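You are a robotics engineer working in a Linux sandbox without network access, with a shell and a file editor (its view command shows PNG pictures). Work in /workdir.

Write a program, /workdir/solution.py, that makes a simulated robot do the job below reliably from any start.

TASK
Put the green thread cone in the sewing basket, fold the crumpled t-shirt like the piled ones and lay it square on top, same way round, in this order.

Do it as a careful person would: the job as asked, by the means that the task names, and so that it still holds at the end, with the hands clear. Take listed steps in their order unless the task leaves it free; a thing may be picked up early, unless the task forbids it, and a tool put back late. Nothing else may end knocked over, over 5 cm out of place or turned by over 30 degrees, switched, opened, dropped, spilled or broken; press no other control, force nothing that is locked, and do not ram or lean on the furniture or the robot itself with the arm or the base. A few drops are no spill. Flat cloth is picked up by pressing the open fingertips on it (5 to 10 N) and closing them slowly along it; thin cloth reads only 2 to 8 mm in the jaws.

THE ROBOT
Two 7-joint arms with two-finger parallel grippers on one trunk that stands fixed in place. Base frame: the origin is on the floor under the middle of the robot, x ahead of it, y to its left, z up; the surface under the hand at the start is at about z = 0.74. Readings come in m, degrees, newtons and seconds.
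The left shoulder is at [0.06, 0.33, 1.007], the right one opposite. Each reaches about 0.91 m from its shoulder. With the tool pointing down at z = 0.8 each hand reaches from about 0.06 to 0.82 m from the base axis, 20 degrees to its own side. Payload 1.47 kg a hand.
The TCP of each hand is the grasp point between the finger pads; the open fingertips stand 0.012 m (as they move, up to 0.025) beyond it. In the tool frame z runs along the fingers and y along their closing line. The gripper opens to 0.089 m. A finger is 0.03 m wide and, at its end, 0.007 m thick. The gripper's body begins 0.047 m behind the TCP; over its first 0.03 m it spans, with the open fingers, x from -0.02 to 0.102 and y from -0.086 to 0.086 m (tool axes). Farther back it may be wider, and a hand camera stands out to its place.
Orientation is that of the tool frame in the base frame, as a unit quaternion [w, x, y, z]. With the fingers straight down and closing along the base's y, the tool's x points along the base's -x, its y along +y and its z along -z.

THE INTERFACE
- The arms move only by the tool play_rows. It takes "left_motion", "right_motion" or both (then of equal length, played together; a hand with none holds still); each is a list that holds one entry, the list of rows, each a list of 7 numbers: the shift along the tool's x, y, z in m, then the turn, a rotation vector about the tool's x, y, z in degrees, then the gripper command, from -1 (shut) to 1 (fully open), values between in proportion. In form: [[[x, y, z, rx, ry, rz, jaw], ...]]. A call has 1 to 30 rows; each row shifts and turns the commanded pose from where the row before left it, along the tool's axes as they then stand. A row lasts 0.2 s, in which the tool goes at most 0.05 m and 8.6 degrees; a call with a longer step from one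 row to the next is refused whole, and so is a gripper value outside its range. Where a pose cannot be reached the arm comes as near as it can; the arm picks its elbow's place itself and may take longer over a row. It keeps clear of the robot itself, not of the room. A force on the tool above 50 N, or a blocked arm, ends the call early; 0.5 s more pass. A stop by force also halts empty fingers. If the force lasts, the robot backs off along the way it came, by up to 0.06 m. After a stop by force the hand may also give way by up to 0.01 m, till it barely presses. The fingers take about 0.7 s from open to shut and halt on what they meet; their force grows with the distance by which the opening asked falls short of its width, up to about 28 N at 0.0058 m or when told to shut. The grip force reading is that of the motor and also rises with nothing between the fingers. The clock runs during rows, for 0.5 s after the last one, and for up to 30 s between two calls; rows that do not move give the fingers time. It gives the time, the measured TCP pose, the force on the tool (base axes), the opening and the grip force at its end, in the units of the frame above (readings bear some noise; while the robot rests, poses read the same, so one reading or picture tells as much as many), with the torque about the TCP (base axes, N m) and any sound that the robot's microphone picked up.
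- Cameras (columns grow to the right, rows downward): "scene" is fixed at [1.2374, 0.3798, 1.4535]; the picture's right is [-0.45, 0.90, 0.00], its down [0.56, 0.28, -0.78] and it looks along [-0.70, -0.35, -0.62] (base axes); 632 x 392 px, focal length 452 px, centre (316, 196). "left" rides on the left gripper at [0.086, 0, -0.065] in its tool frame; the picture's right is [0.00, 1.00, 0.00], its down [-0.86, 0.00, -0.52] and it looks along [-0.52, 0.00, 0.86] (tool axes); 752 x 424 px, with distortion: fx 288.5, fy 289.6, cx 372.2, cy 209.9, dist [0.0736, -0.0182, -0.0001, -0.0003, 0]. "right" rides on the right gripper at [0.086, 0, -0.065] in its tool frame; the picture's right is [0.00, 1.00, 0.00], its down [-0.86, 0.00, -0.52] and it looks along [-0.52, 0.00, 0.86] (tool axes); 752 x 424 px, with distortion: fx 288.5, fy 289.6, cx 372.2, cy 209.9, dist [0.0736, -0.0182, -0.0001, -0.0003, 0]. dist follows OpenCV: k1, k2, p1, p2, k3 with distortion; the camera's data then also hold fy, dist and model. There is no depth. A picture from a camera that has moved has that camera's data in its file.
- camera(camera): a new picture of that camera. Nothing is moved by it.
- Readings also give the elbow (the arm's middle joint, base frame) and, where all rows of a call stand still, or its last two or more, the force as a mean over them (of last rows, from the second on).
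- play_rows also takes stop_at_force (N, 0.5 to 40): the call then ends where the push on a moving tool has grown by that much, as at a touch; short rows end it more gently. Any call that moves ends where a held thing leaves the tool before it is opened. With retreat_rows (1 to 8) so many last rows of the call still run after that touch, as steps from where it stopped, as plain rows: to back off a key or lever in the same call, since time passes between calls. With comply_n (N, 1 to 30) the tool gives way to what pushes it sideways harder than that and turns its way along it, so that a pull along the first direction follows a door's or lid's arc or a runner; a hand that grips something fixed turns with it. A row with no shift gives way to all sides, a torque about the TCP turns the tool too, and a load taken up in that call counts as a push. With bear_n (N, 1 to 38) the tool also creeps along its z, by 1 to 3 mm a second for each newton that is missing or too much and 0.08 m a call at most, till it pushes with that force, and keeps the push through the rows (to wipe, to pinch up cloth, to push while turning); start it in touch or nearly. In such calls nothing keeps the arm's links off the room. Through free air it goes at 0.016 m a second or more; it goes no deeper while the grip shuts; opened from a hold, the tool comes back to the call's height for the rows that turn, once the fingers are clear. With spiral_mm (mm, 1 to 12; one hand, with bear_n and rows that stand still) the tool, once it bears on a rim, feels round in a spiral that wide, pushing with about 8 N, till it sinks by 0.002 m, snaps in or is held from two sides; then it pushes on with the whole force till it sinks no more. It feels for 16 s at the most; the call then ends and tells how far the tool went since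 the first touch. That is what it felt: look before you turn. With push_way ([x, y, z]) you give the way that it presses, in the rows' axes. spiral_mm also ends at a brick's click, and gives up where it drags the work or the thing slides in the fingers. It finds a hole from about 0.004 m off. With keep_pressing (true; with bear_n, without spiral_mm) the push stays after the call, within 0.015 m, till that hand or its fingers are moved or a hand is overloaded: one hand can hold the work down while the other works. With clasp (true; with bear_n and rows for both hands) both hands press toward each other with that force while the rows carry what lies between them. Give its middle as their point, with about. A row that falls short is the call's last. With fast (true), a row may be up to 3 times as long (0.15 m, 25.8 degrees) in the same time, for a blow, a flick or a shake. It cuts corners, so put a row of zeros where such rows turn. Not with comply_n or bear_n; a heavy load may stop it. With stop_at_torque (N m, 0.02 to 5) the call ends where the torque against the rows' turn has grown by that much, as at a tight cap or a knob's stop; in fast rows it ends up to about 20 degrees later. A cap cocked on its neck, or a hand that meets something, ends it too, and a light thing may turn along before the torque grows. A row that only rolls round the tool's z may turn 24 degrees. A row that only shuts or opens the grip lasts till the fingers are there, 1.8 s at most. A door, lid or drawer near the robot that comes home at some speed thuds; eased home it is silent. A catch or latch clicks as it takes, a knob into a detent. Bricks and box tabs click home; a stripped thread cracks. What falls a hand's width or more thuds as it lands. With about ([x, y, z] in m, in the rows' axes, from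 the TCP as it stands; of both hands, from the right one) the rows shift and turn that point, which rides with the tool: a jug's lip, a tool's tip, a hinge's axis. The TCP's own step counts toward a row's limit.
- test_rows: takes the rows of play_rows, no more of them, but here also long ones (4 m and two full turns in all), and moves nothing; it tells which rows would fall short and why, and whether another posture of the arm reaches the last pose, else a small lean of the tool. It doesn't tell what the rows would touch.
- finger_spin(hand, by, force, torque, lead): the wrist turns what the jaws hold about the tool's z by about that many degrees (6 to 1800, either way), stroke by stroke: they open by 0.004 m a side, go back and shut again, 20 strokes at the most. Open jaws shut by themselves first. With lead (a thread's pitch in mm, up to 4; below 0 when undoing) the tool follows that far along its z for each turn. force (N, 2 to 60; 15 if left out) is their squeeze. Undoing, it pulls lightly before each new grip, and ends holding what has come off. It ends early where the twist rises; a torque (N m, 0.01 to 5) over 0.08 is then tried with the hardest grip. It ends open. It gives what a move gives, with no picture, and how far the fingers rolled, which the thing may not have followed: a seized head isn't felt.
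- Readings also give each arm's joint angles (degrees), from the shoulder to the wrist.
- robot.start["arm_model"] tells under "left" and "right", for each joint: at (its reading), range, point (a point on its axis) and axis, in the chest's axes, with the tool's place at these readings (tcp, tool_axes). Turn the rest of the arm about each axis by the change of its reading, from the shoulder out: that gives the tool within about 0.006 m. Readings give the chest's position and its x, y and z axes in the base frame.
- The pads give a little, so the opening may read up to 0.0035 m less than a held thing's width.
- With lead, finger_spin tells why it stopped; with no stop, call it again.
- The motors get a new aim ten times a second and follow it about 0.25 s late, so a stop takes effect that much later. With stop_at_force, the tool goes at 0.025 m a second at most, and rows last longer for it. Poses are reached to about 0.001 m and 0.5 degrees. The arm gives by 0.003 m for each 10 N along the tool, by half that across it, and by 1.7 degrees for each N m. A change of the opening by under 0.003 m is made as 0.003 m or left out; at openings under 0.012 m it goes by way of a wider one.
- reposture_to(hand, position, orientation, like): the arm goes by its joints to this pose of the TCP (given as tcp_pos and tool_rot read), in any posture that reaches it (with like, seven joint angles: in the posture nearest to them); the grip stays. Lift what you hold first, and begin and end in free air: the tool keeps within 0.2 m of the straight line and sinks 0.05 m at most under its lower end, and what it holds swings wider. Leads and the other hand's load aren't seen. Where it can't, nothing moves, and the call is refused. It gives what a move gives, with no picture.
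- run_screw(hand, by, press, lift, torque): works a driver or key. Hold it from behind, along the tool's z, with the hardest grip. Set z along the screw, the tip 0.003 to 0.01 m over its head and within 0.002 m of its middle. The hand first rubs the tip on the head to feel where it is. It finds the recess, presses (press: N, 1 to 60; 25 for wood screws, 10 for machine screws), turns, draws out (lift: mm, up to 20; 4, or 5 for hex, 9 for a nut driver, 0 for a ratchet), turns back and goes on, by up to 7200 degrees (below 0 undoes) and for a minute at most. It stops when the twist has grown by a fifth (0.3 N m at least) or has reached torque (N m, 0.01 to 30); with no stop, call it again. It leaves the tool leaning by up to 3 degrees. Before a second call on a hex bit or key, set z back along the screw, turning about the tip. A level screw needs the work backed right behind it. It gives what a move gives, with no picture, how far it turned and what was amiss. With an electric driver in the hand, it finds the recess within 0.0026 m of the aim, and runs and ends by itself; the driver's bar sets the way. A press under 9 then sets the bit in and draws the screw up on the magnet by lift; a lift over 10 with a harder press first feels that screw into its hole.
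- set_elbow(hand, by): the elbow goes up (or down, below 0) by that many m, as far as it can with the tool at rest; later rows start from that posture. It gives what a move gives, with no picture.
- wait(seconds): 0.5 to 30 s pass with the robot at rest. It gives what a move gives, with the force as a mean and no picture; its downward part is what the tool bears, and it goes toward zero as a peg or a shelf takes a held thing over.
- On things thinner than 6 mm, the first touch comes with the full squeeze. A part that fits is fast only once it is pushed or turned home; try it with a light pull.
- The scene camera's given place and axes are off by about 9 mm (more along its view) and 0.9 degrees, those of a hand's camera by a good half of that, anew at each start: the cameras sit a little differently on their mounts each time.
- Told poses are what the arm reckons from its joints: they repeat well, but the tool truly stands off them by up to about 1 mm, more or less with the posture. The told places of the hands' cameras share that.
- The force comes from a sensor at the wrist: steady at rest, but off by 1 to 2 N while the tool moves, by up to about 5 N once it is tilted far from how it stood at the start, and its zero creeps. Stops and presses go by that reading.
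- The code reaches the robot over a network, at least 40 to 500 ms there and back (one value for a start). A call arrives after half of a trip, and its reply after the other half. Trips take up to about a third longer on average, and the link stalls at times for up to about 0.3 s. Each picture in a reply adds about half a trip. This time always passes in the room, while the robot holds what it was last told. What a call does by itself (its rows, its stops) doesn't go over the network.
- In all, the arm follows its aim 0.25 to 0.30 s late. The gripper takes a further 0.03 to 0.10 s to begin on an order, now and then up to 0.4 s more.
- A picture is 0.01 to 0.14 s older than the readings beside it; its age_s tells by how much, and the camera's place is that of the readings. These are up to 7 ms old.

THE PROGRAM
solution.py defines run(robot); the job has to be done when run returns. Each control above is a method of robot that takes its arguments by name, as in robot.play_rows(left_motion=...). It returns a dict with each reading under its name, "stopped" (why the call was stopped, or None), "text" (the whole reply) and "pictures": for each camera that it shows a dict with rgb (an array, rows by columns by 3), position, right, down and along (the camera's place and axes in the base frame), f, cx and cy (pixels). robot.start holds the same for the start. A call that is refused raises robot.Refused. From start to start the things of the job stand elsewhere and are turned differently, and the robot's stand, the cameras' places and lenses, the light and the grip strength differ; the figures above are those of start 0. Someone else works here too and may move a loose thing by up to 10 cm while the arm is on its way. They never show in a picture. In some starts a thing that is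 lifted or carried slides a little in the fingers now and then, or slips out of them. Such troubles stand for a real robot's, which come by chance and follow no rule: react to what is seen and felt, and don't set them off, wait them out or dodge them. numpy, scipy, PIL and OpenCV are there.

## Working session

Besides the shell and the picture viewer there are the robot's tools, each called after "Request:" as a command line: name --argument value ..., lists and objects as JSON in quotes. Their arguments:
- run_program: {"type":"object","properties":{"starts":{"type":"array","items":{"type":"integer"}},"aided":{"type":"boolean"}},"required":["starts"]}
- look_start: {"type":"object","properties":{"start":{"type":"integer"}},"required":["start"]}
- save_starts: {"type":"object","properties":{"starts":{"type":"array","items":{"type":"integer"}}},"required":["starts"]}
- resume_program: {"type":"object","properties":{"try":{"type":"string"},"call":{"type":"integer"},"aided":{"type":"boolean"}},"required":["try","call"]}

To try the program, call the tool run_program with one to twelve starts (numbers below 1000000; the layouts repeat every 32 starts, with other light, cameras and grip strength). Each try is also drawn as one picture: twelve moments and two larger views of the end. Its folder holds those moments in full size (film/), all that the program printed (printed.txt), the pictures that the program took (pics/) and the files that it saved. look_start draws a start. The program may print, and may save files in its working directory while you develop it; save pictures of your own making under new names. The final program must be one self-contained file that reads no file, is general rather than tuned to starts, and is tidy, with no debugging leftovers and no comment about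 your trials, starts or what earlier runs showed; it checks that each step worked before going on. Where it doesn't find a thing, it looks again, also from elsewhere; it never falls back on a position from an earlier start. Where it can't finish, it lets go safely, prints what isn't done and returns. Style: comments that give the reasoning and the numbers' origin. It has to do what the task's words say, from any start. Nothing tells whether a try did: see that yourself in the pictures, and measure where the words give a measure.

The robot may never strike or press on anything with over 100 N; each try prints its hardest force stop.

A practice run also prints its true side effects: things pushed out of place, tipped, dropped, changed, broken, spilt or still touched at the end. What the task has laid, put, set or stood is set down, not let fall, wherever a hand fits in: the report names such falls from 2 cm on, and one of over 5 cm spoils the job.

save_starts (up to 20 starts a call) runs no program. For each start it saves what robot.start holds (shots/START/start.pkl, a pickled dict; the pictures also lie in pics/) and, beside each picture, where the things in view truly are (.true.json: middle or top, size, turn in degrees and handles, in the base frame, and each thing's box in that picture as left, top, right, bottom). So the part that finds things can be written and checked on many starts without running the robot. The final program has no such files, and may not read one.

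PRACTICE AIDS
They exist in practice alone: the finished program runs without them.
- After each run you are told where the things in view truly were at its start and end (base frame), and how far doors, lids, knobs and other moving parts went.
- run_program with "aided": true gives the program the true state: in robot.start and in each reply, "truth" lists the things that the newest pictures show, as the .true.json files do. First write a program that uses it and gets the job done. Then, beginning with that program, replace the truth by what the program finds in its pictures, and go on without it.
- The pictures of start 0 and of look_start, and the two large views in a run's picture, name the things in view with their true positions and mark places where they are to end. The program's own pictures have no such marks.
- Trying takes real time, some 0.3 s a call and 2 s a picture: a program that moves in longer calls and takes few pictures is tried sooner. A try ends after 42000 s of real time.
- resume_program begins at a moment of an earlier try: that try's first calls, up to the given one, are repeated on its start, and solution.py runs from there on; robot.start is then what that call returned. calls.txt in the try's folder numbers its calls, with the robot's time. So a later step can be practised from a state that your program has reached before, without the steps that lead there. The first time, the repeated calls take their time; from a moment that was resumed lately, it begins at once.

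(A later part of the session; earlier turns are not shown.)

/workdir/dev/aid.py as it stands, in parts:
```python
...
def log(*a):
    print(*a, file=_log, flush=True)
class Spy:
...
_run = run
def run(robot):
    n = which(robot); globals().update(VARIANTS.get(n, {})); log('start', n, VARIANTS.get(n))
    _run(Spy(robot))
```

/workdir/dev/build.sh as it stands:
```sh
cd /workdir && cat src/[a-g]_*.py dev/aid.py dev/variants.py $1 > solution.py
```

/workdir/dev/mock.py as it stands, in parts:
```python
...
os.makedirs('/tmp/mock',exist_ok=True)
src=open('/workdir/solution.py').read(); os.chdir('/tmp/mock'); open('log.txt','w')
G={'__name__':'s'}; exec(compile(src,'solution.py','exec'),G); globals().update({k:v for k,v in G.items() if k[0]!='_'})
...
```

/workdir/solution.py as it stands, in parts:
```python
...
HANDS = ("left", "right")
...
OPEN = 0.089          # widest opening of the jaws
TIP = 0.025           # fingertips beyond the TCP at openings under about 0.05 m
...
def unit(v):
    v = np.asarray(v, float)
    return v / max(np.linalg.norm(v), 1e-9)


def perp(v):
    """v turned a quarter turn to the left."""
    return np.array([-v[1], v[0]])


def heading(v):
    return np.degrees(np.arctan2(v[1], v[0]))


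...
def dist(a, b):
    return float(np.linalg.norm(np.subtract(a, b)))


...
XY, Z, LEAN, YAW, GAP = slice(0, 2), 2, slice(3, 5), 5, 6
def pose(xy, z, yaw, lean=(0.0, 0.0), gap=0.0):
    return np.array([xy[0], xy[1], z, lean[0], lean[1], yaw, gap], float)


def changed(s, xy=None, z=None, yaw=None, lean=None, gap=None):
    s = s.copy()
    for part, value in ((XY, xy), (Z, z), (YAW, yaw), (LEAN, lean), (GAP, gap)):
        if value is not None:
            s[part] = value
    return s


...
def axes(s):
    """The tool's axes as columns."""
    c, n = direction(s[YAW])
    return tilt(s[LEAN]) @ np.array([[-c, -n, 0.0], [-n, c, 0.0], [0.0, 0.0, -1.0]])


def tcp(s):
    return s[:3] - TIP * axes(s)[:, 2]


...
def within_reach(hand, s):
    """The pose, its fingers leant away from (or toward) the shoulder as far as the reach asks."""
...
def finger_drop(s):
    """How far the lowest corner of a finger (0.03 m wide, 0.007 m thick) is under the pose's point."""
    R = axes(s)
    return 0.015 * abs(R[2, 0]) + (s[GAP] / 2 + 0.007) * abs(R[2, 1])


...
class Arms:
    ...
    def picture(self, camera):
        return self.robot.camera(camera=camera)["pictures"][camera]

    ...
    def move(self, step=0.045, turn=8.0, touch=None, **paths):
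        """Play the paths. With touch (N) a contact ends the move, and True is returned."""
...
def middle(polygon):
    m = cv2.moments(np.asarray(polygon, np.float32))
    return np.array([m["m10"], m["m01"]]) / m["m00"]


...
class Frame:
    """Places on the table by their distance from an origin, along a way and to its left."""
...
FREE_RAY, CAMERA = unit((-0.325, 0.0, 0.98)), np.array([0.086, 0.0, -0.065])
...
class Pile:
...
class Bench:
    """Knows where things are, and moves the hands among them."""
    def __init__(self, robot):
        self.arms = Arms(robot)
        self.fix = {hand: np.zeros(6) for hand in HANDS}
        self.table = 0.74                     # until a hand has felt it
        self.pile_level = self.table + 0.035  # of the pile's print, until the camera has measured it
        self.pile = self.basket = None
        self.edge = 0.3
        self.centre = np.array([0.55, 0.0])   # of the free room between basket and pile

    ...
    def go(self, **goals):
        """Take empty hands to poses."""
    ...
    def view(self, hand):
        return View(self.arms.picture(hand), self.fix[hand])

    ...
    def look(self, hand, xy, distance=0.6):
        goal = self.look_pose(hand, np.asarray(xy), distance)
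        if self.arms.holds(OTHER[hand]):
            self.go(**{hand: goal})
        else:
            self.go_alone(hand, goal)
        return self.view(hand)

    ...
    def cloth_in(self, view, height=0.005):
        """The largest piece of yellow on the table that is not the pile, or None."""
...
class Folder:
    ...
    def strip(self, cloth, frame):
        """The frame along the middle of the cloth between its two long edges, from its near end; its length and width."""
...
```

View /workdir/dev/v.png

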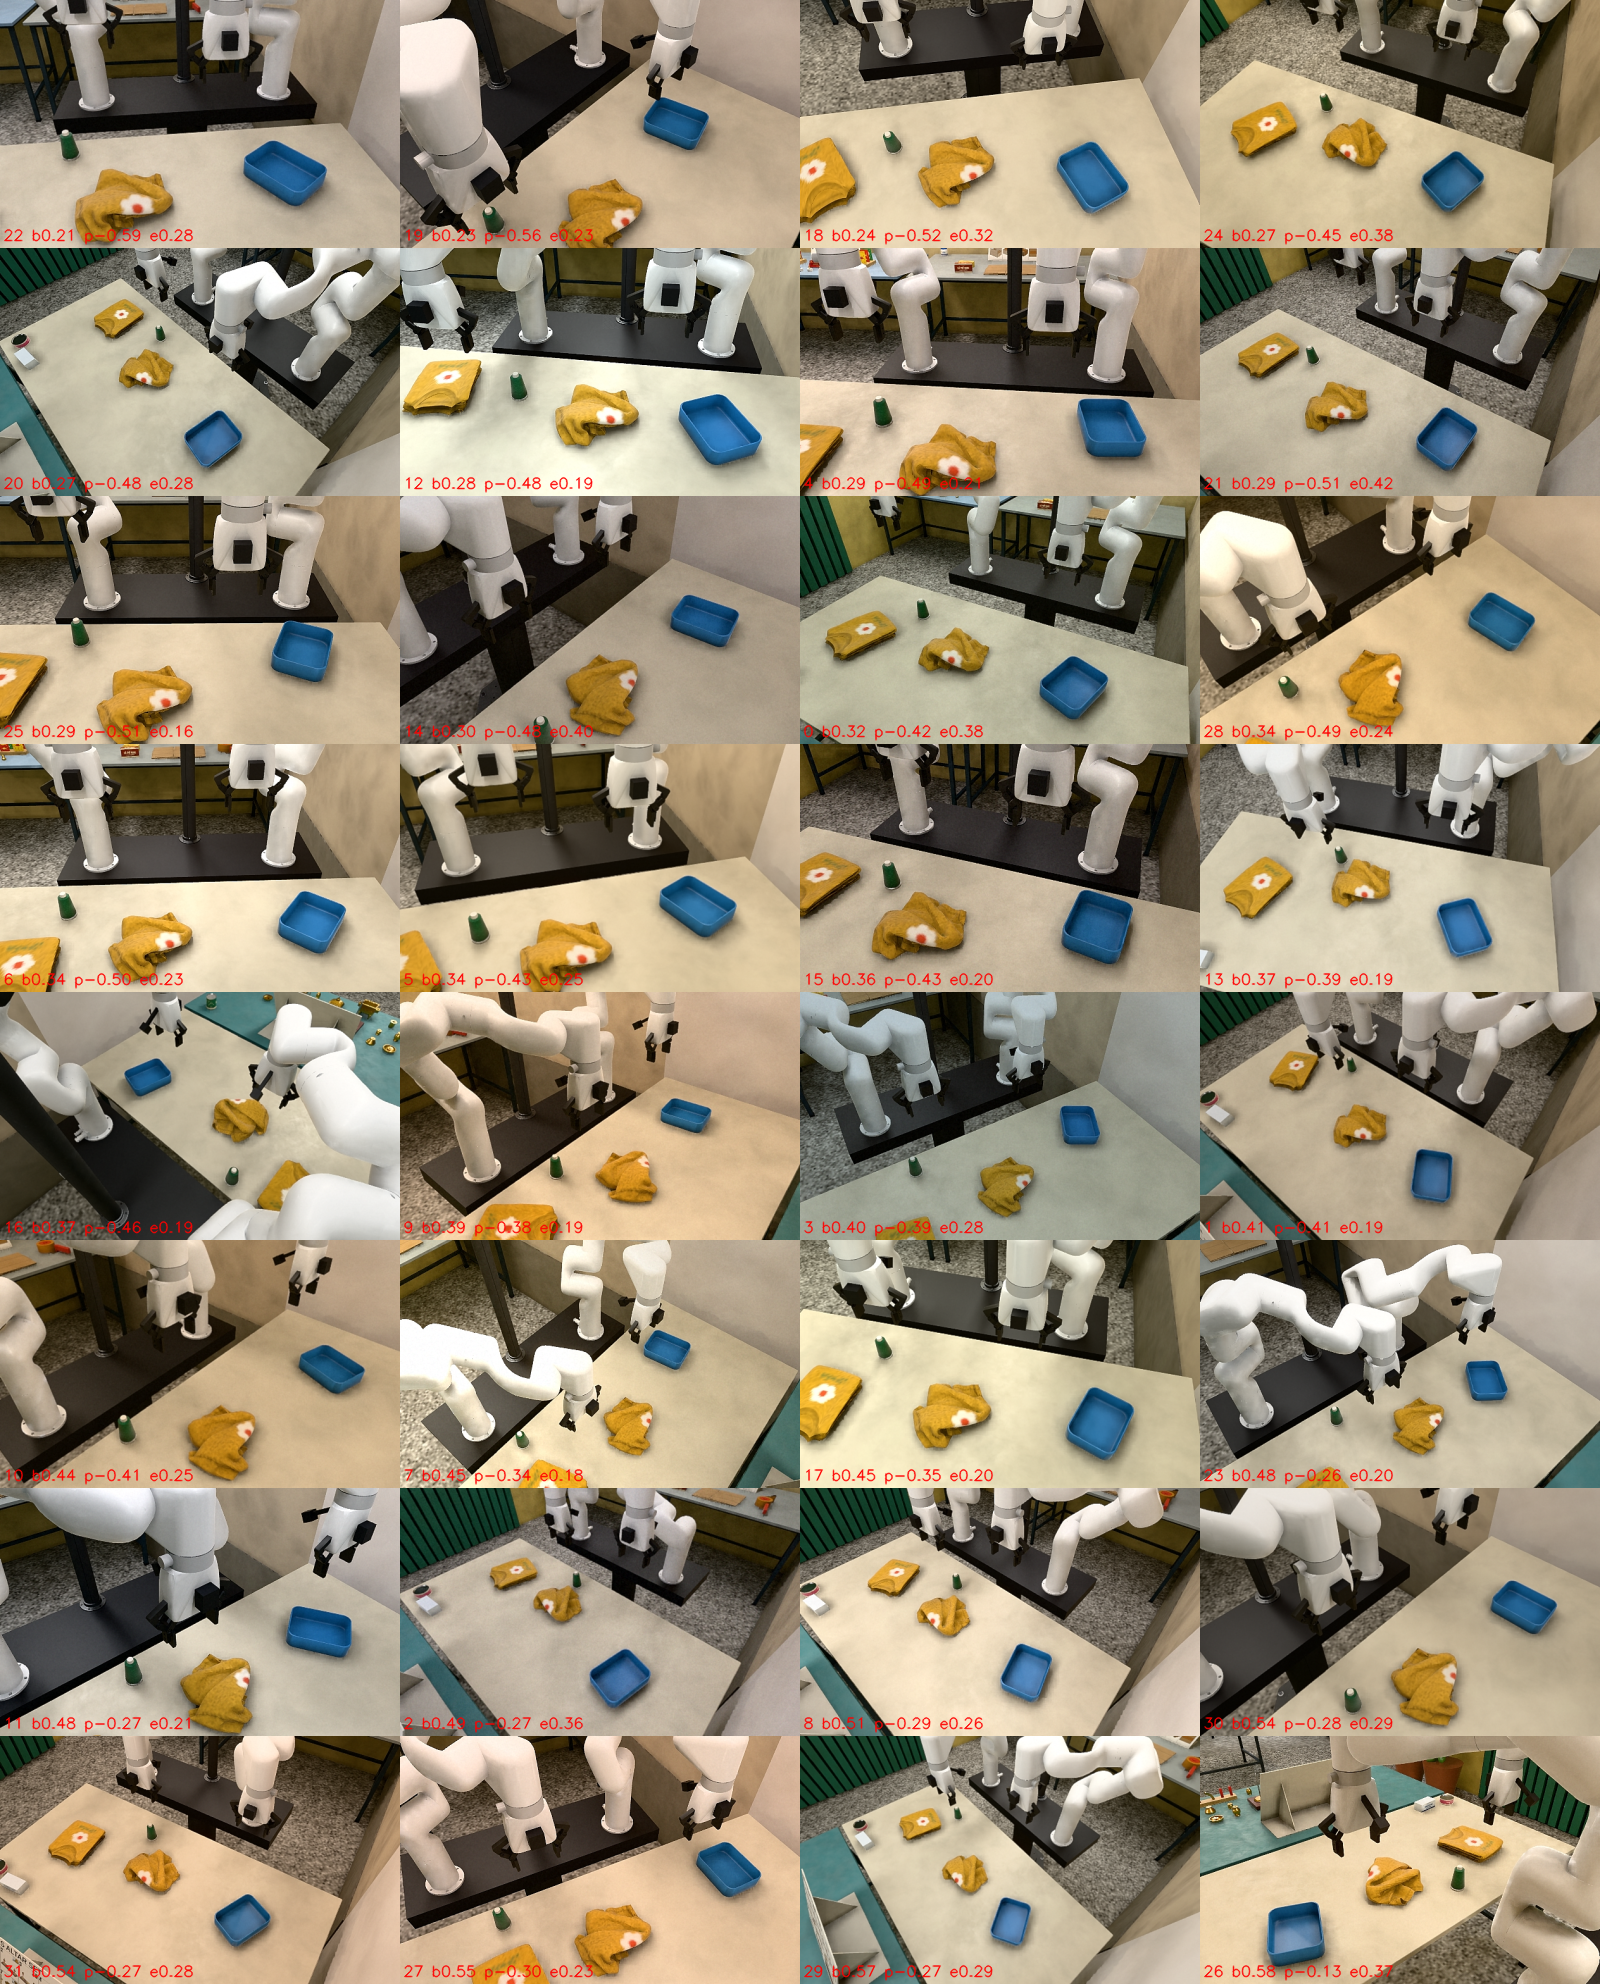

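```bash
cd /workdir; for s in 1 3 21; do ls runs/012_start$s/*.pkl | tail -16 | xargs -n1 basename | tr '\n' ' '; echo; done; cat dev/show.py; tail -45 runs/012_start3/log.txt | cut -c1-200; python3 - <<'E'
import pickle,numpy as np
L=pickle.load(open('/workdir/dev/layouts.pkl','rb'))
for n in range(32):
    l=L[n]; a=np.radians(np.clip(l['pyaw'],-35,35)); u=np.array([np.cos(a),np.sin(a)]); v=np.array([-u[1],u[0]]); S=np.array([.06,.33])
    print(n,np.round(l['pile'],2),round(l['pyaw']),'e%.2f'%l['edge'],'NL %.2f FL %.2f'%(np.linalg.norm(l['pile']-.1*u+.06*v-S),np.linalg.norm(l['pile']+.11*u+.06*v-S)),end=' | ' if n%2==0 else '\n')
E
```

```text
133_run.pkl 139_fold.pkl 146_fold_side.pkl 152_fold.pkl 158_fold_side.pkl 161_fold_side.pkl 167_fold.pkl 174_pile_up.pkl 178_pile_up.pkl 183_pile_up.pkl 185_pile_up.pkl 187_pile_up.pkl 190_pile_up.pkl 194_pile_up.pkl 197_pile_up.pkl 198_pile_up.pkl 
191_fold.pkl 198_fold_side.pkl 201_fold_side.pkl 207_fold.pkl 213_fold_side.pkl 216_fold_side.pkl 222_fold.pkl 229_pile_up.pkl 232_pile_up.pkl 237_pile_up.pkl 239_pile_up.pkl 241_pile_up.pkl 244_pile_up.pkl 249_pile_up.pkl 252_pile_up.pkl 253_pile_up.pkl 
168_fold.pkl 172_fold_side.pkl 175_fold_side.pkl 181_fold.pkl 186_fold_side.pkl 189_fold_side.pkl 195_fold.pkl 199_pile_up.pkl 202_pile_up.pkl 207_pile_up.pkl 209_pile_up.pkl 211_pile_up.pkl 214_pile_up.pkl 219_pile_up.pkl 222_pile_up.pkl 223_pile_up.pkl 
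import sys,cv2,glob,numpy as np,pickle,os
# usage: show.py cols scale items...   item = png path or pkl path
cols=int(sys.argv[1]); sc=float(sys.argv[2]); ims=[]
for f in sys.argv[3:]:
    im=pickle.load(open(f,'rb'))[0]['rgb'][:,:,::-1].copy() if f.endswith('pkl') else cv2.imread(f)
    W,H=int(752*sc),int(424*sc)
    k=min(W/im.shape[1],H/im.shape[0]); im=cv2.resize(im,None,fx=k,fy=k,interpolation=cv2.INTER_AREA if k<1 else cv2.INTER_CUBIC)
    c=np.zeros((H,W,3),np.uint8); c[:im.shape[0],:im.shape[1]]=im[:H,:W]
    t=f.replace('runs/','').replace('/pics','').rsplit('.',1)[0]
    cv2.putText(c,t,(3,13),0,0.45,(0,0,0),3);cv2.putText(c,t,(3,13),0,0.45,(255,255,255),1); ims.append(c)
while len(ims)%cols: ims.append(np.zeros_like(ims[0]))
cv2.imwrite('/workdir/dev/v.png',np.vstack([np.hstack(ims[i:i+cols]) for i in range(0,len(ims),cols)]))
208 play fold:1345 t=374.6 r=21 l[ 0.352 -0.007  0.775] F[ 0.  -0.1  0. ] w0.0205 j[-19  25  58 148  -4   4  37] r[0.605 0.051 0.785] F[ 0.1 -1.1  0.7] w0.0195 j[ 45  60 -12  56  -4  72  42]
209 play release:806 t=376.7 r=11 l[0.353 0.014 0.88 ] F[-0.2  0.4 -0.1] w0.0305 j[-70  23 109 148  -4  24  40] r[0.602 0.063 0.892] F[ 0.2 -0.9 -0.3] w0.0295 j[ 47  51 -12  54  -4  79  42]
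211 play go_alone:712 t=380.1 r=2 l[0.42  0.381 1.065] F[-0.2 -0.1 -0.1] w0.0885 j[-119   41  131  121  -30   89   46] r[0.456 0.003 1.202] F[ 0.1 -0.6  0.4] w0.0887 j[ 59   1 -13  82 -13  85  46]
212 repo untwist:288 t=384.0 r=2 l[0.42  0.381 1.065] F[0.  0.  0.1] w0.0885 j[ -8 -23   0 123   0  79  17]
213 came fold_side:1364 right [([[0.355, -0.01, 0.747], [0.365, 0.048, 0.752], [0.622, -0.015, 0.753], [0.618, 0.039, 0.765]], [0.721, 0.005, 0.742], 0.5)]
215 play go_alone:712 t=386.1 r=1 l[0.42  0.381 1.065] F[ 0.   0.  -0.1] w0.0885 j[ -8 -23   0 123   0  79  17] r[ 0.438 -0.014  1.247] F[ 0.3 -0.9 -0.1] w0.0887 j[ 59  -4 -12  81 -15  87  46]
216 came fold_side:1364 right [([[0.355, -0.01, 0.747], [0.365, 0.048, 0.752], [0.622, -0.015, 0.753], [0.618, 0.039, 0.765]], [0.721, 0.005, 0.742], 0.5)]
   FIT score 0.42 hem 0 sleeves 0 area 0.073 angle -6 face_up None [ 0.324 -0.029]
   STRIP [0.326 0.016] -2.6 length 0.402 width 0.191
   PAIR [108, 98] (31, [([0.0, 0.0, 267.0], [-7.0, -7.0, 267.0]), ([0.0, 10.0, 87.0], [-10.0, 18.0, 87.0])])
218 play pinch:788 t=391.4 r=5 l[0.337 0.083 0.786] F[-0.2  0.1 -0.1] w0.0395 j[-14   4  55 149  -8  29 135] r[ 0.332 -0.05   0.787] F[-0.3 -1.   0.4] w0.0395 j[ 52   3  -6 151  21  20 119]
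219 play press:782 t=392.9 r=11 l[0.34  0.083 0.77 ] F[0.7 1.7 7.1] w0.0400 j[-11   9  50 149 -16  26 141] r[ 0.333 -0.049  0.771] F[ 0.5 -1.4  7.2] w0.0405 j[ 51   6  -5 151  25  16 116]
220 play pinch:795 t=394.7 r=18 l[0.356 0.081 0.771] F[-2.7  0.3 11.1] w0.0032 j[-11  12  48 146 -19  27 141] r[ 0.35  -0.048  0.772] F[-2.1 -0.6  9.8] w0.0035 j[ 50   8  -6 148  25  18 114]
221 play fold:1340 t=400.6 r=51 l[0.672 0.069 0.791] F[-0.3  0.   0.2] w0.0027 j[  3  64  36  54 -24  76 118] r[ 0.668 -0.064  0.789] F[ 0.2 -0.6  1.7] w0.0032 j[ 24  60 -14  56  32  77  98]
222 came fold:1341 scene [([[0.649, -0.018, 0.77], [0.644, 0.033, 0.764], [0.621, -0.016, 0.75], [0.619, 0.039, 0.756]], [0.72, 0.003, 0.742], 0.27)]
223 play fold:1345 t=402.8 r=16 l[0.691 0.068 0.79 ] F[-0.2  0.  -0.3] w0.0200 j[  3  65  36  54 -24  72 117] r[ 0.686 -0.066  0.79 ] F[-0.4 -0.8  1.4] w0.0205 j[ 23  60 -13  56  33  73  96]
224 play release:806 t=404.9 r=14 l[0.695 0.074 0.9  ] F[-0.1  0.2 -0.1] w0.0300 j[  0  55  40  55 -24  78 118] r[ 0.693 -0.082  0.897] F[-0.3 -0.8  0.8] w0.0305 j[ 22  49 -14  58  32  77  97]
226 play go_alone:712 t=409.1 r=2 l[0.42  0.379 1.066] F[-0.1  0.1 -0.1] w0.0887 j[-51 -28  33 122  15  82   2] r[ 0.611 -0.393  1.101] F[ 0.1 -0.7  0.1] w0.0887 j[ 11   1 -19 100   3  62  -8]
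227 repo untwist:288 t=410.4 r=1 r[ 0.611 -0.393  1.101] F[-0.5 -0.6  0. ] w0.0887 j[ 11   1 -19 100   3  62  -8]
228 repo untwist:288 t=412.2 r=1 l[0.42  0.381 1.065] F[ 0.1  0.  -0.1] w0.0887 j[ -8 -22   0 123   0  80  17]
229 came pile_up:1392 right [([[0.669, -0.017, 0.761], [0.646, 0.031, 0.76], [0.621, -0.015, 0.75], [0.617, 0.039, 0.756]], [0.72, 0.005, 0.743], 0.27)]
231 play go_alone:712 t=415.8 r=2 l[0.42  0.381 1.065] F[-0.1  0.1  0. ] w0.0887 j[ -8 -22   0 123   0  80  17] r[0.559 0.004 1.071] F[ 0.3 -0.9  0.1] w0.0887 j[ 33  12   5  89 -13  65  42]
232 came pile_up:1393 right [([[0.669, -0.017, 0.761], [0.646, 0.031, 0.76], [0.621, -0.015, 0.75], [0.617, 0.039, 0.756]], [0.72, 0.005, 0.743], 0.27)]
   STRIP [0.511 0.005] -1.1 length 0.214 width 0.191
234 play pile_up:1407 t=420.5 r=2 l[0.42  0.381 1.065] F[-0.1  0.2  0. ] w0.0887 j[ -8 -22   0 123   0  80  17] r[0.494 0.006 0.815] F[ 0.4 -0.6 -0.6] w0.0600 j[ 39  20   6 126 -94  32  38]
235 play pile_up:1408 t=423.6 r=14 r[0.523 0.006 0.767] F[ 0.6 -0.6  1.2] w0.0075 j[  39   30    2  120 -101   30   45]
236 play pile_up:1410 t=429.4 r=47 r[0.523 0.006 0.766] F[ 0.2 -0.7  2.2] w0.0073 j[  39   30    2  120 -101   30   45]
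237 came pile_up:1414 right [([[0.669, -0.017, 0.759], [0.646, 0.03, 0.757], [0.621, -0.015, 0.75], [0.617, 0.039, 0.755]], [0.72, 0.005, 0.742], 0.26)]
238 play pile_up:1423 t=433.3 r=27 r[6.560e-01 1.000e-03 1.032e+00] F[ 0.2 -1.  -0.2] w0.0073 j[ 16  38  23  58 -15  77 -53]
239 came pile_up:1424 scene [([[0.694, -0.042, 0.811], [0.708, 0.061, 0.812], [0.662, -0.01, 0.883], [0.672, 0.046, 0.884]], [0.644, 0.013, 0.809], 0.12)]
240 play pile_up:1427 t=439.5 r=42 r[ 0.785 -0.415  1.031] F[-0.1 -0.9 -0.9] w0.0040 j[  1  39 -12  58   8  63  90]
241 came pile_up:1428 scene [([[0.77, -0.362, 0.802], [0.721, -0.414, 0.807], [0.805, -0.402, 0.875], [0.778, -0.452, 0.87]], [0.826, -0.425, 0.812], 0.13)]
243 play pile_up:1437 t=443.9 r=37 r[ 0.551 -0.372  0.816] F[ 1.1 -1.  -0.5] w0.0040 j[ 14  34 -14 153   8 -65 100]
244 came pile_up:1438 scene [([[0.743, -0.333, 0.791], [0.702, -0.402, 0.794], [0.705, -0.388, 0.816], [0.69, -0.433, 0.795]], [0.756, -0.418, 0.81], 0.25)]
245 play pile_up:1439 t=447.3 r=13 r[ 0.522 -0.366  0.927] F[ 0.1 -0.8 -0.8] w0.0300 j[ 18   1 -14 165  17 -46  86]
247 play go_alone:712 t=452.0 r=2 l[0.42  0.381 1.065] F[-0.1  0.1  0. ] w0.0887 j[ -8 -22   0 123   0  80  17] r[ 0.611 -0.394  1.071] F[ 0.4 -1.   0.1] w0.0887 j[-60   1  54 105   2  57  -8]
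248 repo untwist:288 t=454.1 r=1 r[ 0.612 -0.394  1.071] F[ 0.3 -1.3  0.1] w0.0887 j[-42   1  35 105   2  57  -8]
249 came pile_up:1440 right [([[0.746, -0.332, 0.791], [0.703, -0.403, 0.794], [0.707, -0.389, 0.815], [0.691, -0.433, 0.794]], [0.757, -0.415, 0.808], 0.25)]
251 play go_alone:712 t=456.5 r=1 l[0.42  0.381 1.065] F[-0.1  0.1  0. ] w0.0887 j[ -8 -22   0 123   0  80  17] r[ 0.61  -0.394  0.901] F[ 0.  -0.9  0.2] w0.0887 j[-38  11  32 123  -7  30  -2]
252 came pile_up:1441 right [([[0.746, -0.332, 0.791], [0.703, -0.403, 0.794], [0.707, -0.389, 0.815], [0.691, -0.433, 0.794]], [0.757, -0.415, 0.808], 0.25)]
253 came pile_up:1442 scene [([[0.746, -0.332, 0.791], [0.703, -0.403, 0.794], [0.707, -0.389, 0.815], [0.691, -0.433, 0.794]], [0.757, -0.415, 0.808], 0.25)]
254 play let_go:821 t=458.3 r=1 l[0.42  0.381 1.065] F[-0.1  0.   0. ] w0.0887 j[ -8 -22   0 123   0  80  17]
255 repo let_go:822 t=459.3 r=0 l[0.42  0.381 1.065] F[ 0.   0.1 -0.2] w0.0887 j[ -8 -22   0 123   0  80  17]
256 play let_go:821 t=460.6 r=1 r[ 0.61  -0.394  0.913] F[ 0.1 -0.8 -0.2] w0.0887 j[-39  10  32 122  -6  32  -3]
257 repo let_go:822 t=462.4 r=1 r[ 0.42  -0.359  1.064] F[ 0.7 -0.3  1. ] w0.0887 j[ -5 -23   0 124   0  79  20]
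0 [ 0.77 -0.42] -23 e0.38 NL 0.91 FL 1.11 | 1 [ 0.47 -0.41] 24 e0.19 NL 0.78 FL 0.81
2 [ 0.63 -0.27] -18 e0.36 NL 0.71 FL 0.90 | 3 [ 0.6  -0.39] 0 e0.28 NL 0.79 FL 0.93
4 [ 0.53 -0.49] 0 e0.21 NL 0.85 FL 0.96 | 5 [ 0.53 -0.43] 0 e0.25 NL 0.79 FL 0.91
6 [ 0.48 -0.5 ] 0 e0.23 NL 0.83 FL 0.93 | 7 [ 0.51 -0.34] 0 e0.18 NL 0.70 FL 0.83
8 [ 0.58 -0.29] 24 e0.26 NL 0.73 FL 0.80 | 9 [ 0.36 -0.38] 40 e0.19 NL 0.75 FL 0.70
10 [ 0.5  -0.41] 0 e0.25 NL 0.77 FL 0.88 | 11 [ 0.45 -0.27] 0 e0.21 NL 0.61 FL 0.74
12 [ 0.43 -0.48] 11 e0.19 NL 0.82 FL 0.87 | 13 [ 0.55 -0.39] -22 e0.19 NL 0.76 FL 0.94
14 [ 0.6  -0.48] 0 e0.40 NL 0.87 FL 1.00 | 15 [ 0.45 -0.43] 73 e0.20 NL 0.82 FL 0.79
16 [ 0.48 -0.46] 0 e0.19 NL 0.80 FL 0.90 | 17 [ 0.56 -0.35] -4 e0.20 NL 0.73 FL 0.88
18 [ 0.57 -0.52] 10 e0.32 NL 0.90 FL 0.98 | 19 [ 0.55 -0.56] 0 e0.23 NL 0.92 FL 1.03
20 [ 0.49 -0.48] 4 e0.28 NL 0.83 FL 0.92 | 21 [ 0.69 -0.51] -6 e0.42 NL 0.94 FL 1.09
22 [ 0.59 -0.59] 0 e0.28 NL 0.96 FL 1.07 | 23 [ 0.49 -0.26] 0 e0.20 NL 0.62 FL 0.76
24 [ 0.7  -0.45] -29 e0.38 NL 0.90 FL 1.10 | 25 [ 0.52 -0.51] 0 e0.16 NL 0.86 FL 0.97
26 [ 0.61 -0.13] -78 e0.37 NL 0.61 FL 0.82 | 27 [ 0.5 -0.3] 0 e0.23 NL 0.67 FL 0.80
28 [ 0.49 -0.49] 0 e0.24 NL 0.83 FL 0.93 | 29 [ 0.65 -0.27] -11 e0.29 NL 0.72 FL 0.90
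30 [ 0.55 -0.28] 0 e0.29 NL 0.68 FL 0.82 | 31 [ 0.64 -0.27] 6 e0.28 NL 0.73 FL 0.86
```

```bash
cd /workdir; R=runs/012_start; python3 dev/show.py 3 0.8 ${R}1/{167_fold,178_pile_up,183_pile_up,185_pile_up,187_pile_up,197_pile_up}.pkl ${R}3/{222_fold,232_pile_up,237_pile_up,239_pile_up,241_pile_up,252_pile_up}.pkl
```

```text
(no output)
```

View /workdir/dev/v.png

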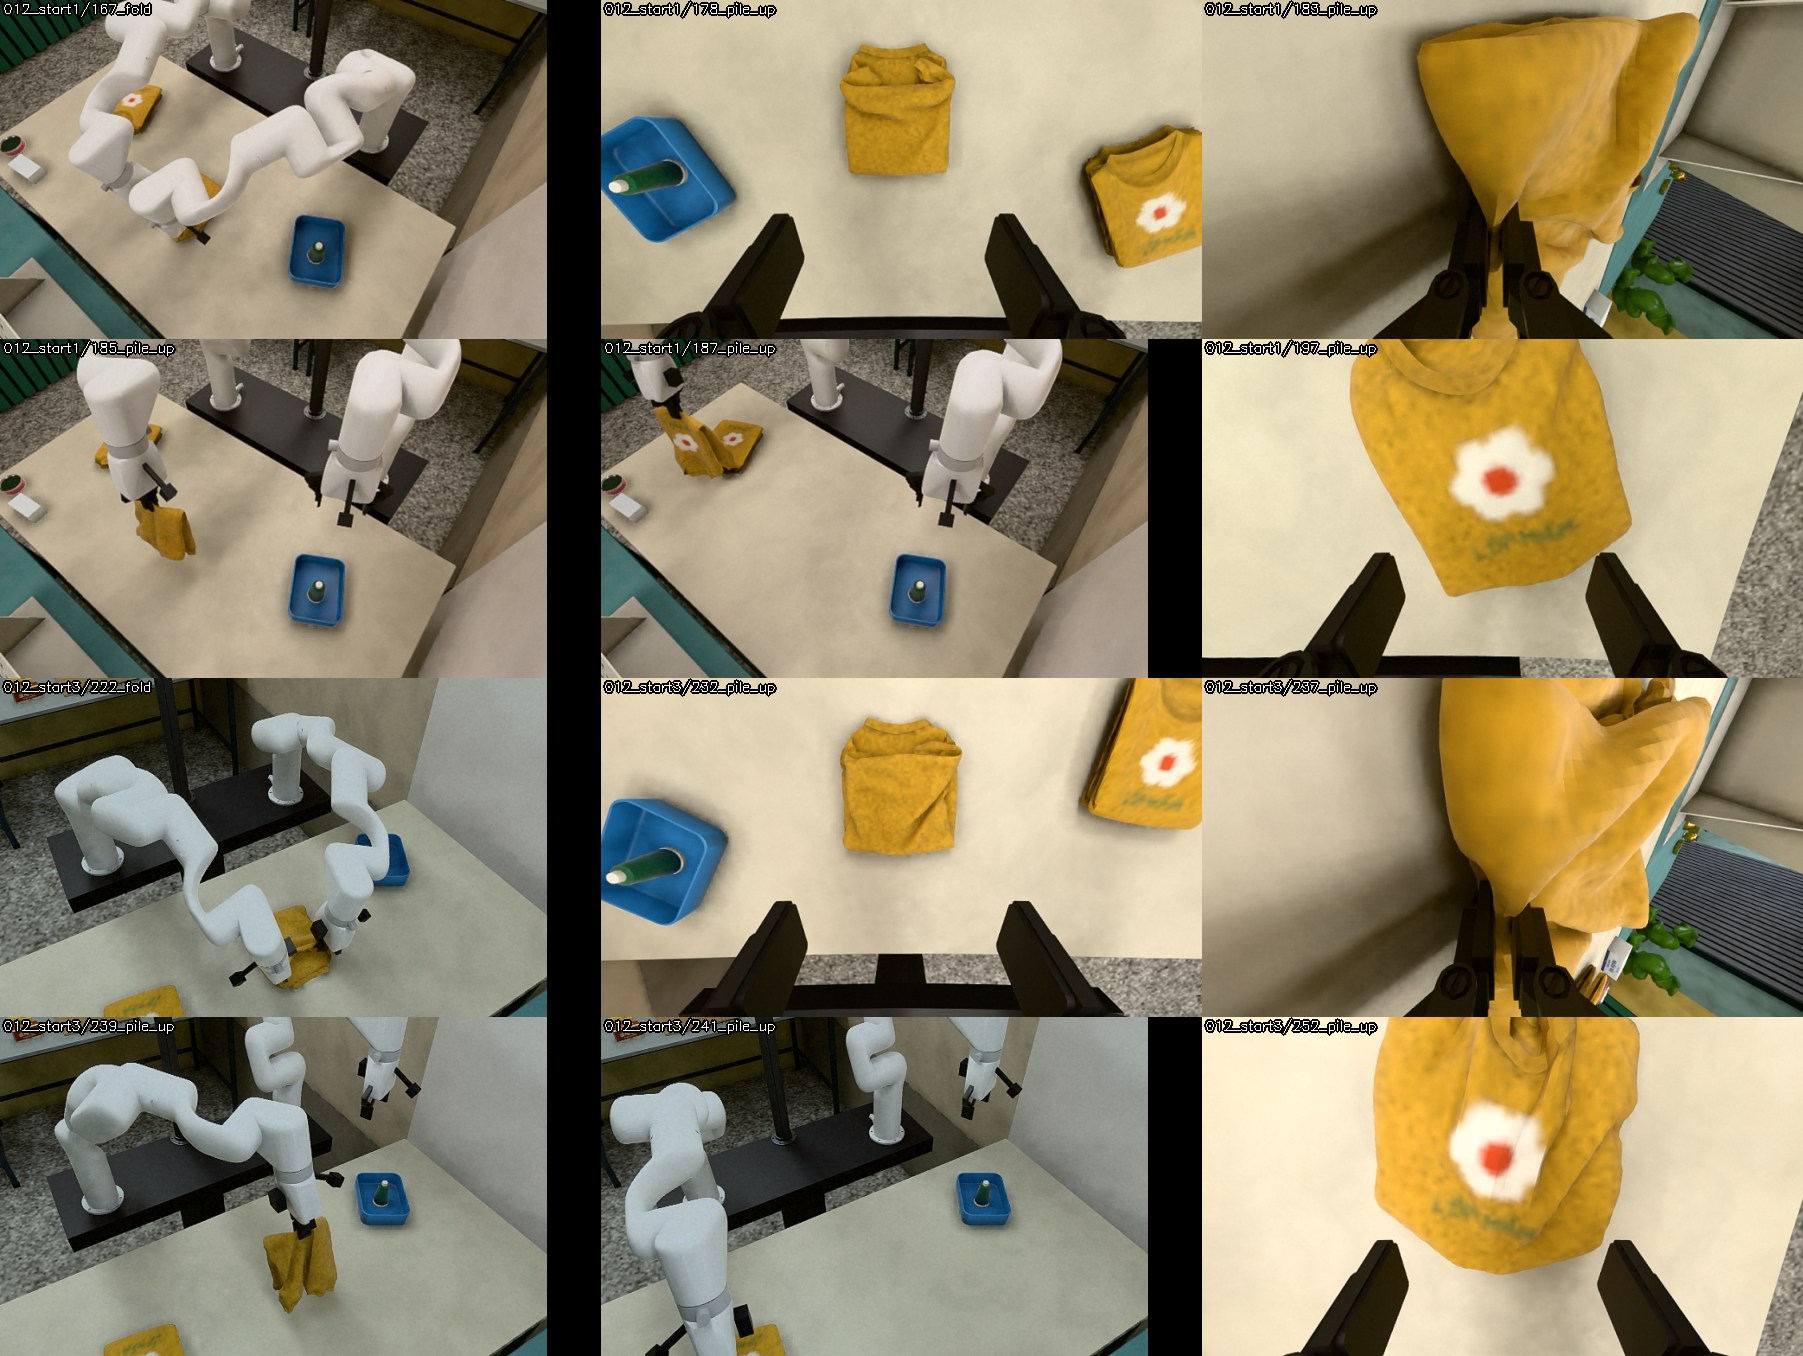

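```bash
cd /workdir; mkdir -p dev/x; cat > dev/xb.py <<'E'
# usage: xb.py expfile try:call ... : builds solution.py = src + aid + saved bench states + experiment
import sys,glob,pickle,re,numpy as np
np.set_printoptions(legacy='1.25') if hasattr(np,'exceptions') and int(np.__version__[0])>1 else None
def lit(v):
    if isinstance(v,dict): return '{'+','.join('%r:%s'%(k,lit(x)) for k,x in v.items())+'}'
    if isinstance(v,np.ndarray): return 'np.array(%r)'%v.round(5).tolist()
    return repr(float(v)) if v is not None else 'None'
states=[]
for a in sys.argv[2:]:
    t,c=a.split(':'); f=glob.glob('runs/%s/%03d_*.pkl'%(t,int(c)))[0]; st=pickle.load(open(f,'rb'))[3]
    calls=open('runs/%s/calls.txt'%t).read().splitlines()
    states.append('%r:%s'%(a,lit({k:v for k,v in st.items() if k in('fix','table','pile_level','pile','basket','edge','centre','at')})))
src=''.join(open(f).read() for f in sorted(glob.glob('src/[a-g]_*.py')))+open('dev/aid.py').read()
src+='\nSTATES={'+',\n'.join(states)+'}\n'+'''
def run(robot):
    spy=Spy(robot)
    first=spy.wait(seconds=0.5); spy.start=first
    key=min(STATES,key=lambda k:sum(dist(tcp(STATES[k]['at'][h]),first[h+'_tcp_pos']) for h in HANDS)); st=STATES[key]
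    log('resumed',key)
    bench=Bench(spy)
    for k,v in st.items():
        if k=='pile': bench.pile=Pile(v['centre'],v['up'],v['length'],v['width'],v['dot'])
        elif k=='at': bench.arms.at=dict(v)
        else: setattr(bench,k,v)
    try: experiment(bench,key)
    except Trouble as t: print('Not done:',t)
'''+open(sys.argv[1]).read()
open('solution.py','w').write(src)
E
head -8 runs/012_start3/calls.txt; sed -n 225,236p runs/012_start3/calls.txt | cut -c1-150
```

```text
1 4.2 s reposture_to
2 8.0 s reposture_to
3 8.2 s test_rows
4 10.3 s play_rows
5 10.5 s camera
6 10.9 s test_rows
7 12.8 s play_rows
8 13.0 s camera
225 405.1 s test_rows
226 409.1 s play_rows
227 410.4 s reposture_to
228 412.2 s reposture_to
229 412.3 s camera
230 412.7 s test_rows
231 415.8 s play_rows
232 416.0 s camera
233 416.4 s test_rows
234 420.5 s play_rows
235 423.6 s play_rows
236 429.4 s play_rows
```

```bash
cd /workdir; cat > dev/x/lib.py <<'E'

def scoop_pose(low_finger, z, way, yaw, lean, gap):
    s = pose(low_finger, z + 0.001, yaw, lean * way, gap)
    s[XY] += way * gap / 2 * np.cos(np.radians(lean))
    s[Z] += finger_drop(s)
    return s

def aim(point, ray_from, yaw, distance):
    """pose with the camera looking at point from the horizontal direction ray_from"""
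    s = pose((0, 0), 0, yaw, -50 * ray_from, OPEN)
    s[:3] = point - axes(s) @ (distance * unit((-0.45, 0, 0.9)) + CAMERA - (0, 0, TIP))
    return s

def packet(bench, angle=0.0, near=None):
    f = Folder(bench, None)
    cloth = bench.cloth_in(bench.view("right"), 0.012)
    return f.strip(cloth, Frame(middle(cloth.outline), angle))

def scoop_up(bench, frame, bite, lean=45, gap=0.06):
    arms = bench.arms
    end, up, yaw = frame.origin, frame.up, 270.0 + frame.angle
    sc = lambda d, dz, g: scoop_pose(end + d * up, bench.table + dz, up, yaw, lean, g)
    bench.go(right=sc(-0.02, 0.03, gap))
    arms.move(step=0.012, right=[sc(-0.02, 0, gap), sc(0.005, 0, gap)] + [sc(0.005 + k * (bite - 0.01), 0, gap * (1 - k)) for k in (0.2, 0.4, 0.6, 0.75, 0.9)])
    arms.move(right=[changed(arms.at["right"], gap=0.0)])

def final_looks(bench):
    bench.look("right", bench.pile.centre, 0.40)
    s = within_reach("right", pose(bench.pile.centre + 0.2 * perp(bench.pile.up), bench.pile_top + 0.08, 270, -40 * perp(bench.pile.up), OPEN))
    bench.go(right=s); bench.view("right")
E
cat dev/x/lib.py - > dev/x/x1.py <<'E'

def experiment(bench, key):
    arms, pile = bench.arms, bench.pile
    frame, length, width = packet(bench)
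    up, yaw = frame.up, 270.0 + frame.angle
    scoop_up(bench, frame, 0.04)
    bench.view("right")
    s, top = arms.at["right"], bench.pile_top
    near = pile.centre - pile.up * (pile.length / 2 - 0.012)
    turned = 90.0 + heading(pile.up)
    hang = top + length + 0.01
    path = [changed(s, xy=s[XY] + 0.02 * up, z=s[Z] + 0.07), changed(s, xy=s[XY] + 0.1 * up, z=s[Z] + 0.17, lean=(0, 0)),
            changed(s, xy=s[XY] + 0.12 * up, z=hang, lean=(0, 0))]
    arms.move(step=0.03, right=[within_reach("right", p) for p in path])
    arms.picture("scene")
    P = lambda d, h, lean: within_reach("right", pose(near + pile.up * d, top + h, turned, lean * pile.up))
    arms.move(step=0.03, right=[within_reach("right", pose((s[XY] + 0.12 * up + pile.centre) / 2, hang, (yaw + turned) / 2)), P(0.33, length, 30)])
    arms.move(step=0.025, right=[P(0.27, 0.12, 45), P(0.2, 0.08, 55), P(0.1, 0.05, 60), P(0.03, 0.03, 60), P(0, 0.02, 60)])
    last = arms.at["right"]
    out = changed(last, xy=last[XY] - 0.03 * pile.up, z=last[Z] + 0.012, gap=0.03)
    arms.move(step=0.02, right=[changed(last, gap=0.03)] * 3 + [out, changed(out, z=out[Z] + 0.03), within_reach("right", changed(out, z=out[Z] + 0.1))])
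    final_looks(bench)
E
python3 dev/xb.py dev/x/x1.py 012_start3:232 && python3 -c "import ast;ast.parse(open('solution.py').read())"
```

```text
(no output)
```

Request:
resume_program --try "012_start3" --call 232 --aided true

```text
start 3: the program ran to its end; ended at 461 s after 19 calls; force stops 0; side effects: none; picture: runs/013_start3/film.png
truly, at the start (base frame, m): green thread cone middle [0.373, -0.266, 0.783], turned 61.0 degrees; tee basket top [0.499, 0.402, 0.744], turned -120.0 degrees; yellow t-shirt middle [0.598, -0.012, 0.764], its own corners (two of the hem, then the upper outer ends) [[0.586, 0.017, 0.741], [0.577, -0.007, 0.741], [0.628, -0.057, 0.741], [0.515, -0.007, 0.747]], the middle of its top edge [0.658, -0.003, 0.75], 23% lying open; sewing basket middle [0.499, 0.402, 0.765], turned -120.0 degrees
truly, at the end (base frame, m): green thread cone middle [0.496, 0.407, 0.787], turned 136.0 degrees; tee basket top [0.5, 0.402, 0.744], turned -120.0 degrees; yellow t-shirt middle [0.672, -0.394, 0.801], its own corners (two of the hem, then the upper outer ends) [[0.766, -0.359, 0.788], [0.756, -0.389, 0.791], [0.735, -0.404, 0.811], [0.719, -0.427, 0.792]], the middle of its top edge [0.747, -0.46, 0.827], 24% lying open; folded yellow t-shirt middle [0.646, -0.393, 0.771], turned -98.0 degrees; folded yellow t-shirt middle [0.666, -0.409, 0.75], turned -102.0 degrees; sewing basket middle [0.5, 0.402, 0.765], turned -120.0 degrees; woven label box middle [0.94, -0.48, 0.76], turned -84.0 degrees
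```

```bash
ls /workdir/runs | tail -2
```

```text
012_start7
013_start3
```

```bash
cd /workdir; cut -c1-170 runs/013_start3/log.txt; python3 dev/show.py 2 0.85 $(ls runs/013_start3/*.pkl | tail -4)
```

```text
1 wait run:1533 t=417.3 r=1
resumed 012_start3:232
2 came packet:1558 right [([[0.669, -0.017, 0.761], [0.646, 0.031, 0.76], [0.621, -0.015, 0.75], [0.617, 0.039, 0.756]], [0.72, 0.005, 0.743], 0.27)]
   STRIP [0.511 0.005] -0.9 length 0.213 width 0.191
4 play scoop_up:1565 t=422.0 r=3 r[0.495 0.006 0.814] F[ 0.  -0.8 -0.7] w0.0587 j[ 39  20   6 126 -94  31  38]
5 play scoop_up:1566 t=425.0 r=14 r[0.527 0.006 0.766] F[ 0.  -1.   1.6] w0.0075 j[  40   30    1  119 -101   29   44]
6 play scoop_up:1567 t=430.7 r=56 r[0.526 0.006 0.766] F[ 0.1 -0.8  1.9] w0.0075 j[  40   30    1  119 -101   29   44]
7 came experiment:1579 right [([[0.669, -0.017, 0.76], [0.647, 0.03, 0.758], [0.621, -0.015, 0.75], [0.618, 0.039, 0.756]], [0.72, 0.005, 0.743], 0.26)]
8 play experiment:1586 t=434.7 r=30 r[6.60e-01 1.00e-03 1.03e+00] F[ 0.2 -0.6 -0.3] w0.0073 j[ 16  40  23  55 -16  78 -54]
9 came experiment:1587 scene [([[0.703, -0.04, 0.816], [0.69, 0.063, 0.819], [0.67, -0.011, 0.891], [0.681, 0.043, 0.891]], [0.641, 0.011, 0.814], 0.12)]
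10 play experiment:1589 t=441.6 r=52 r[ 0.881 -0.433  1.014] F[ 0.7 -0.8 -1.3] w0.0045 j[  0  50 -12  56  10  34  89]
11 play experiment:1590 t=446.1 r=51 r[ 0.552 -0.372  0.815] F[ 0.6 -1.2 -0.8] w0.0045 j[ -1  34   2 153  10 -66  90]
12 play experiment:1593 t=449.5 r=17 r[ 0.522 -0.366  0.928] F[ 0.3 -0.8 -0.6] w0.0305 j[  0   1   4 165  17 -46  85]
14 play go_alone:712 t=454.0 r=2 l[0.42  0.38  1.065] F[-0.2  0.1  0.1] w0.0887 j[ -8 -22   0 123   0  80  17] r[ 0.611 -0.394  1.051] F[ 0.2 -0.9  0. ] w0.0887 j[-34   1
15 repo untwist:288 t=455.5 r=1 r[ 0.611 -0.394  1.051] F[ 0.3 -1.1  0. ] w0.0887 j[-34   1  27 108   2  53  -8]
16 came final_looks:1570 right [([[0.766, -0.359, 0.788], [0.756, -0.389, 0.791], [0.735, -0.404, 0.811], [0.719, -0.427, 0.792]], [0.747, -0.46, 0.827], 0.24)]
18 play final_looks:1572 t=460.2 r=2 r[ 0.704 -0.182  0.883] F[ 0.2 -0.6  0.6] w0.0887 j[ 13  58  26  52 -55  93 -52]
19 came final_looks:1572 right [([[0.766, -0.359, 0.788], [0.756, -0.389, 0.791], [0.735, -0.404, 0.811], [0.719, -0.427, 0.792]], [0.747, -0.46, 0.827], 0.24)]
```

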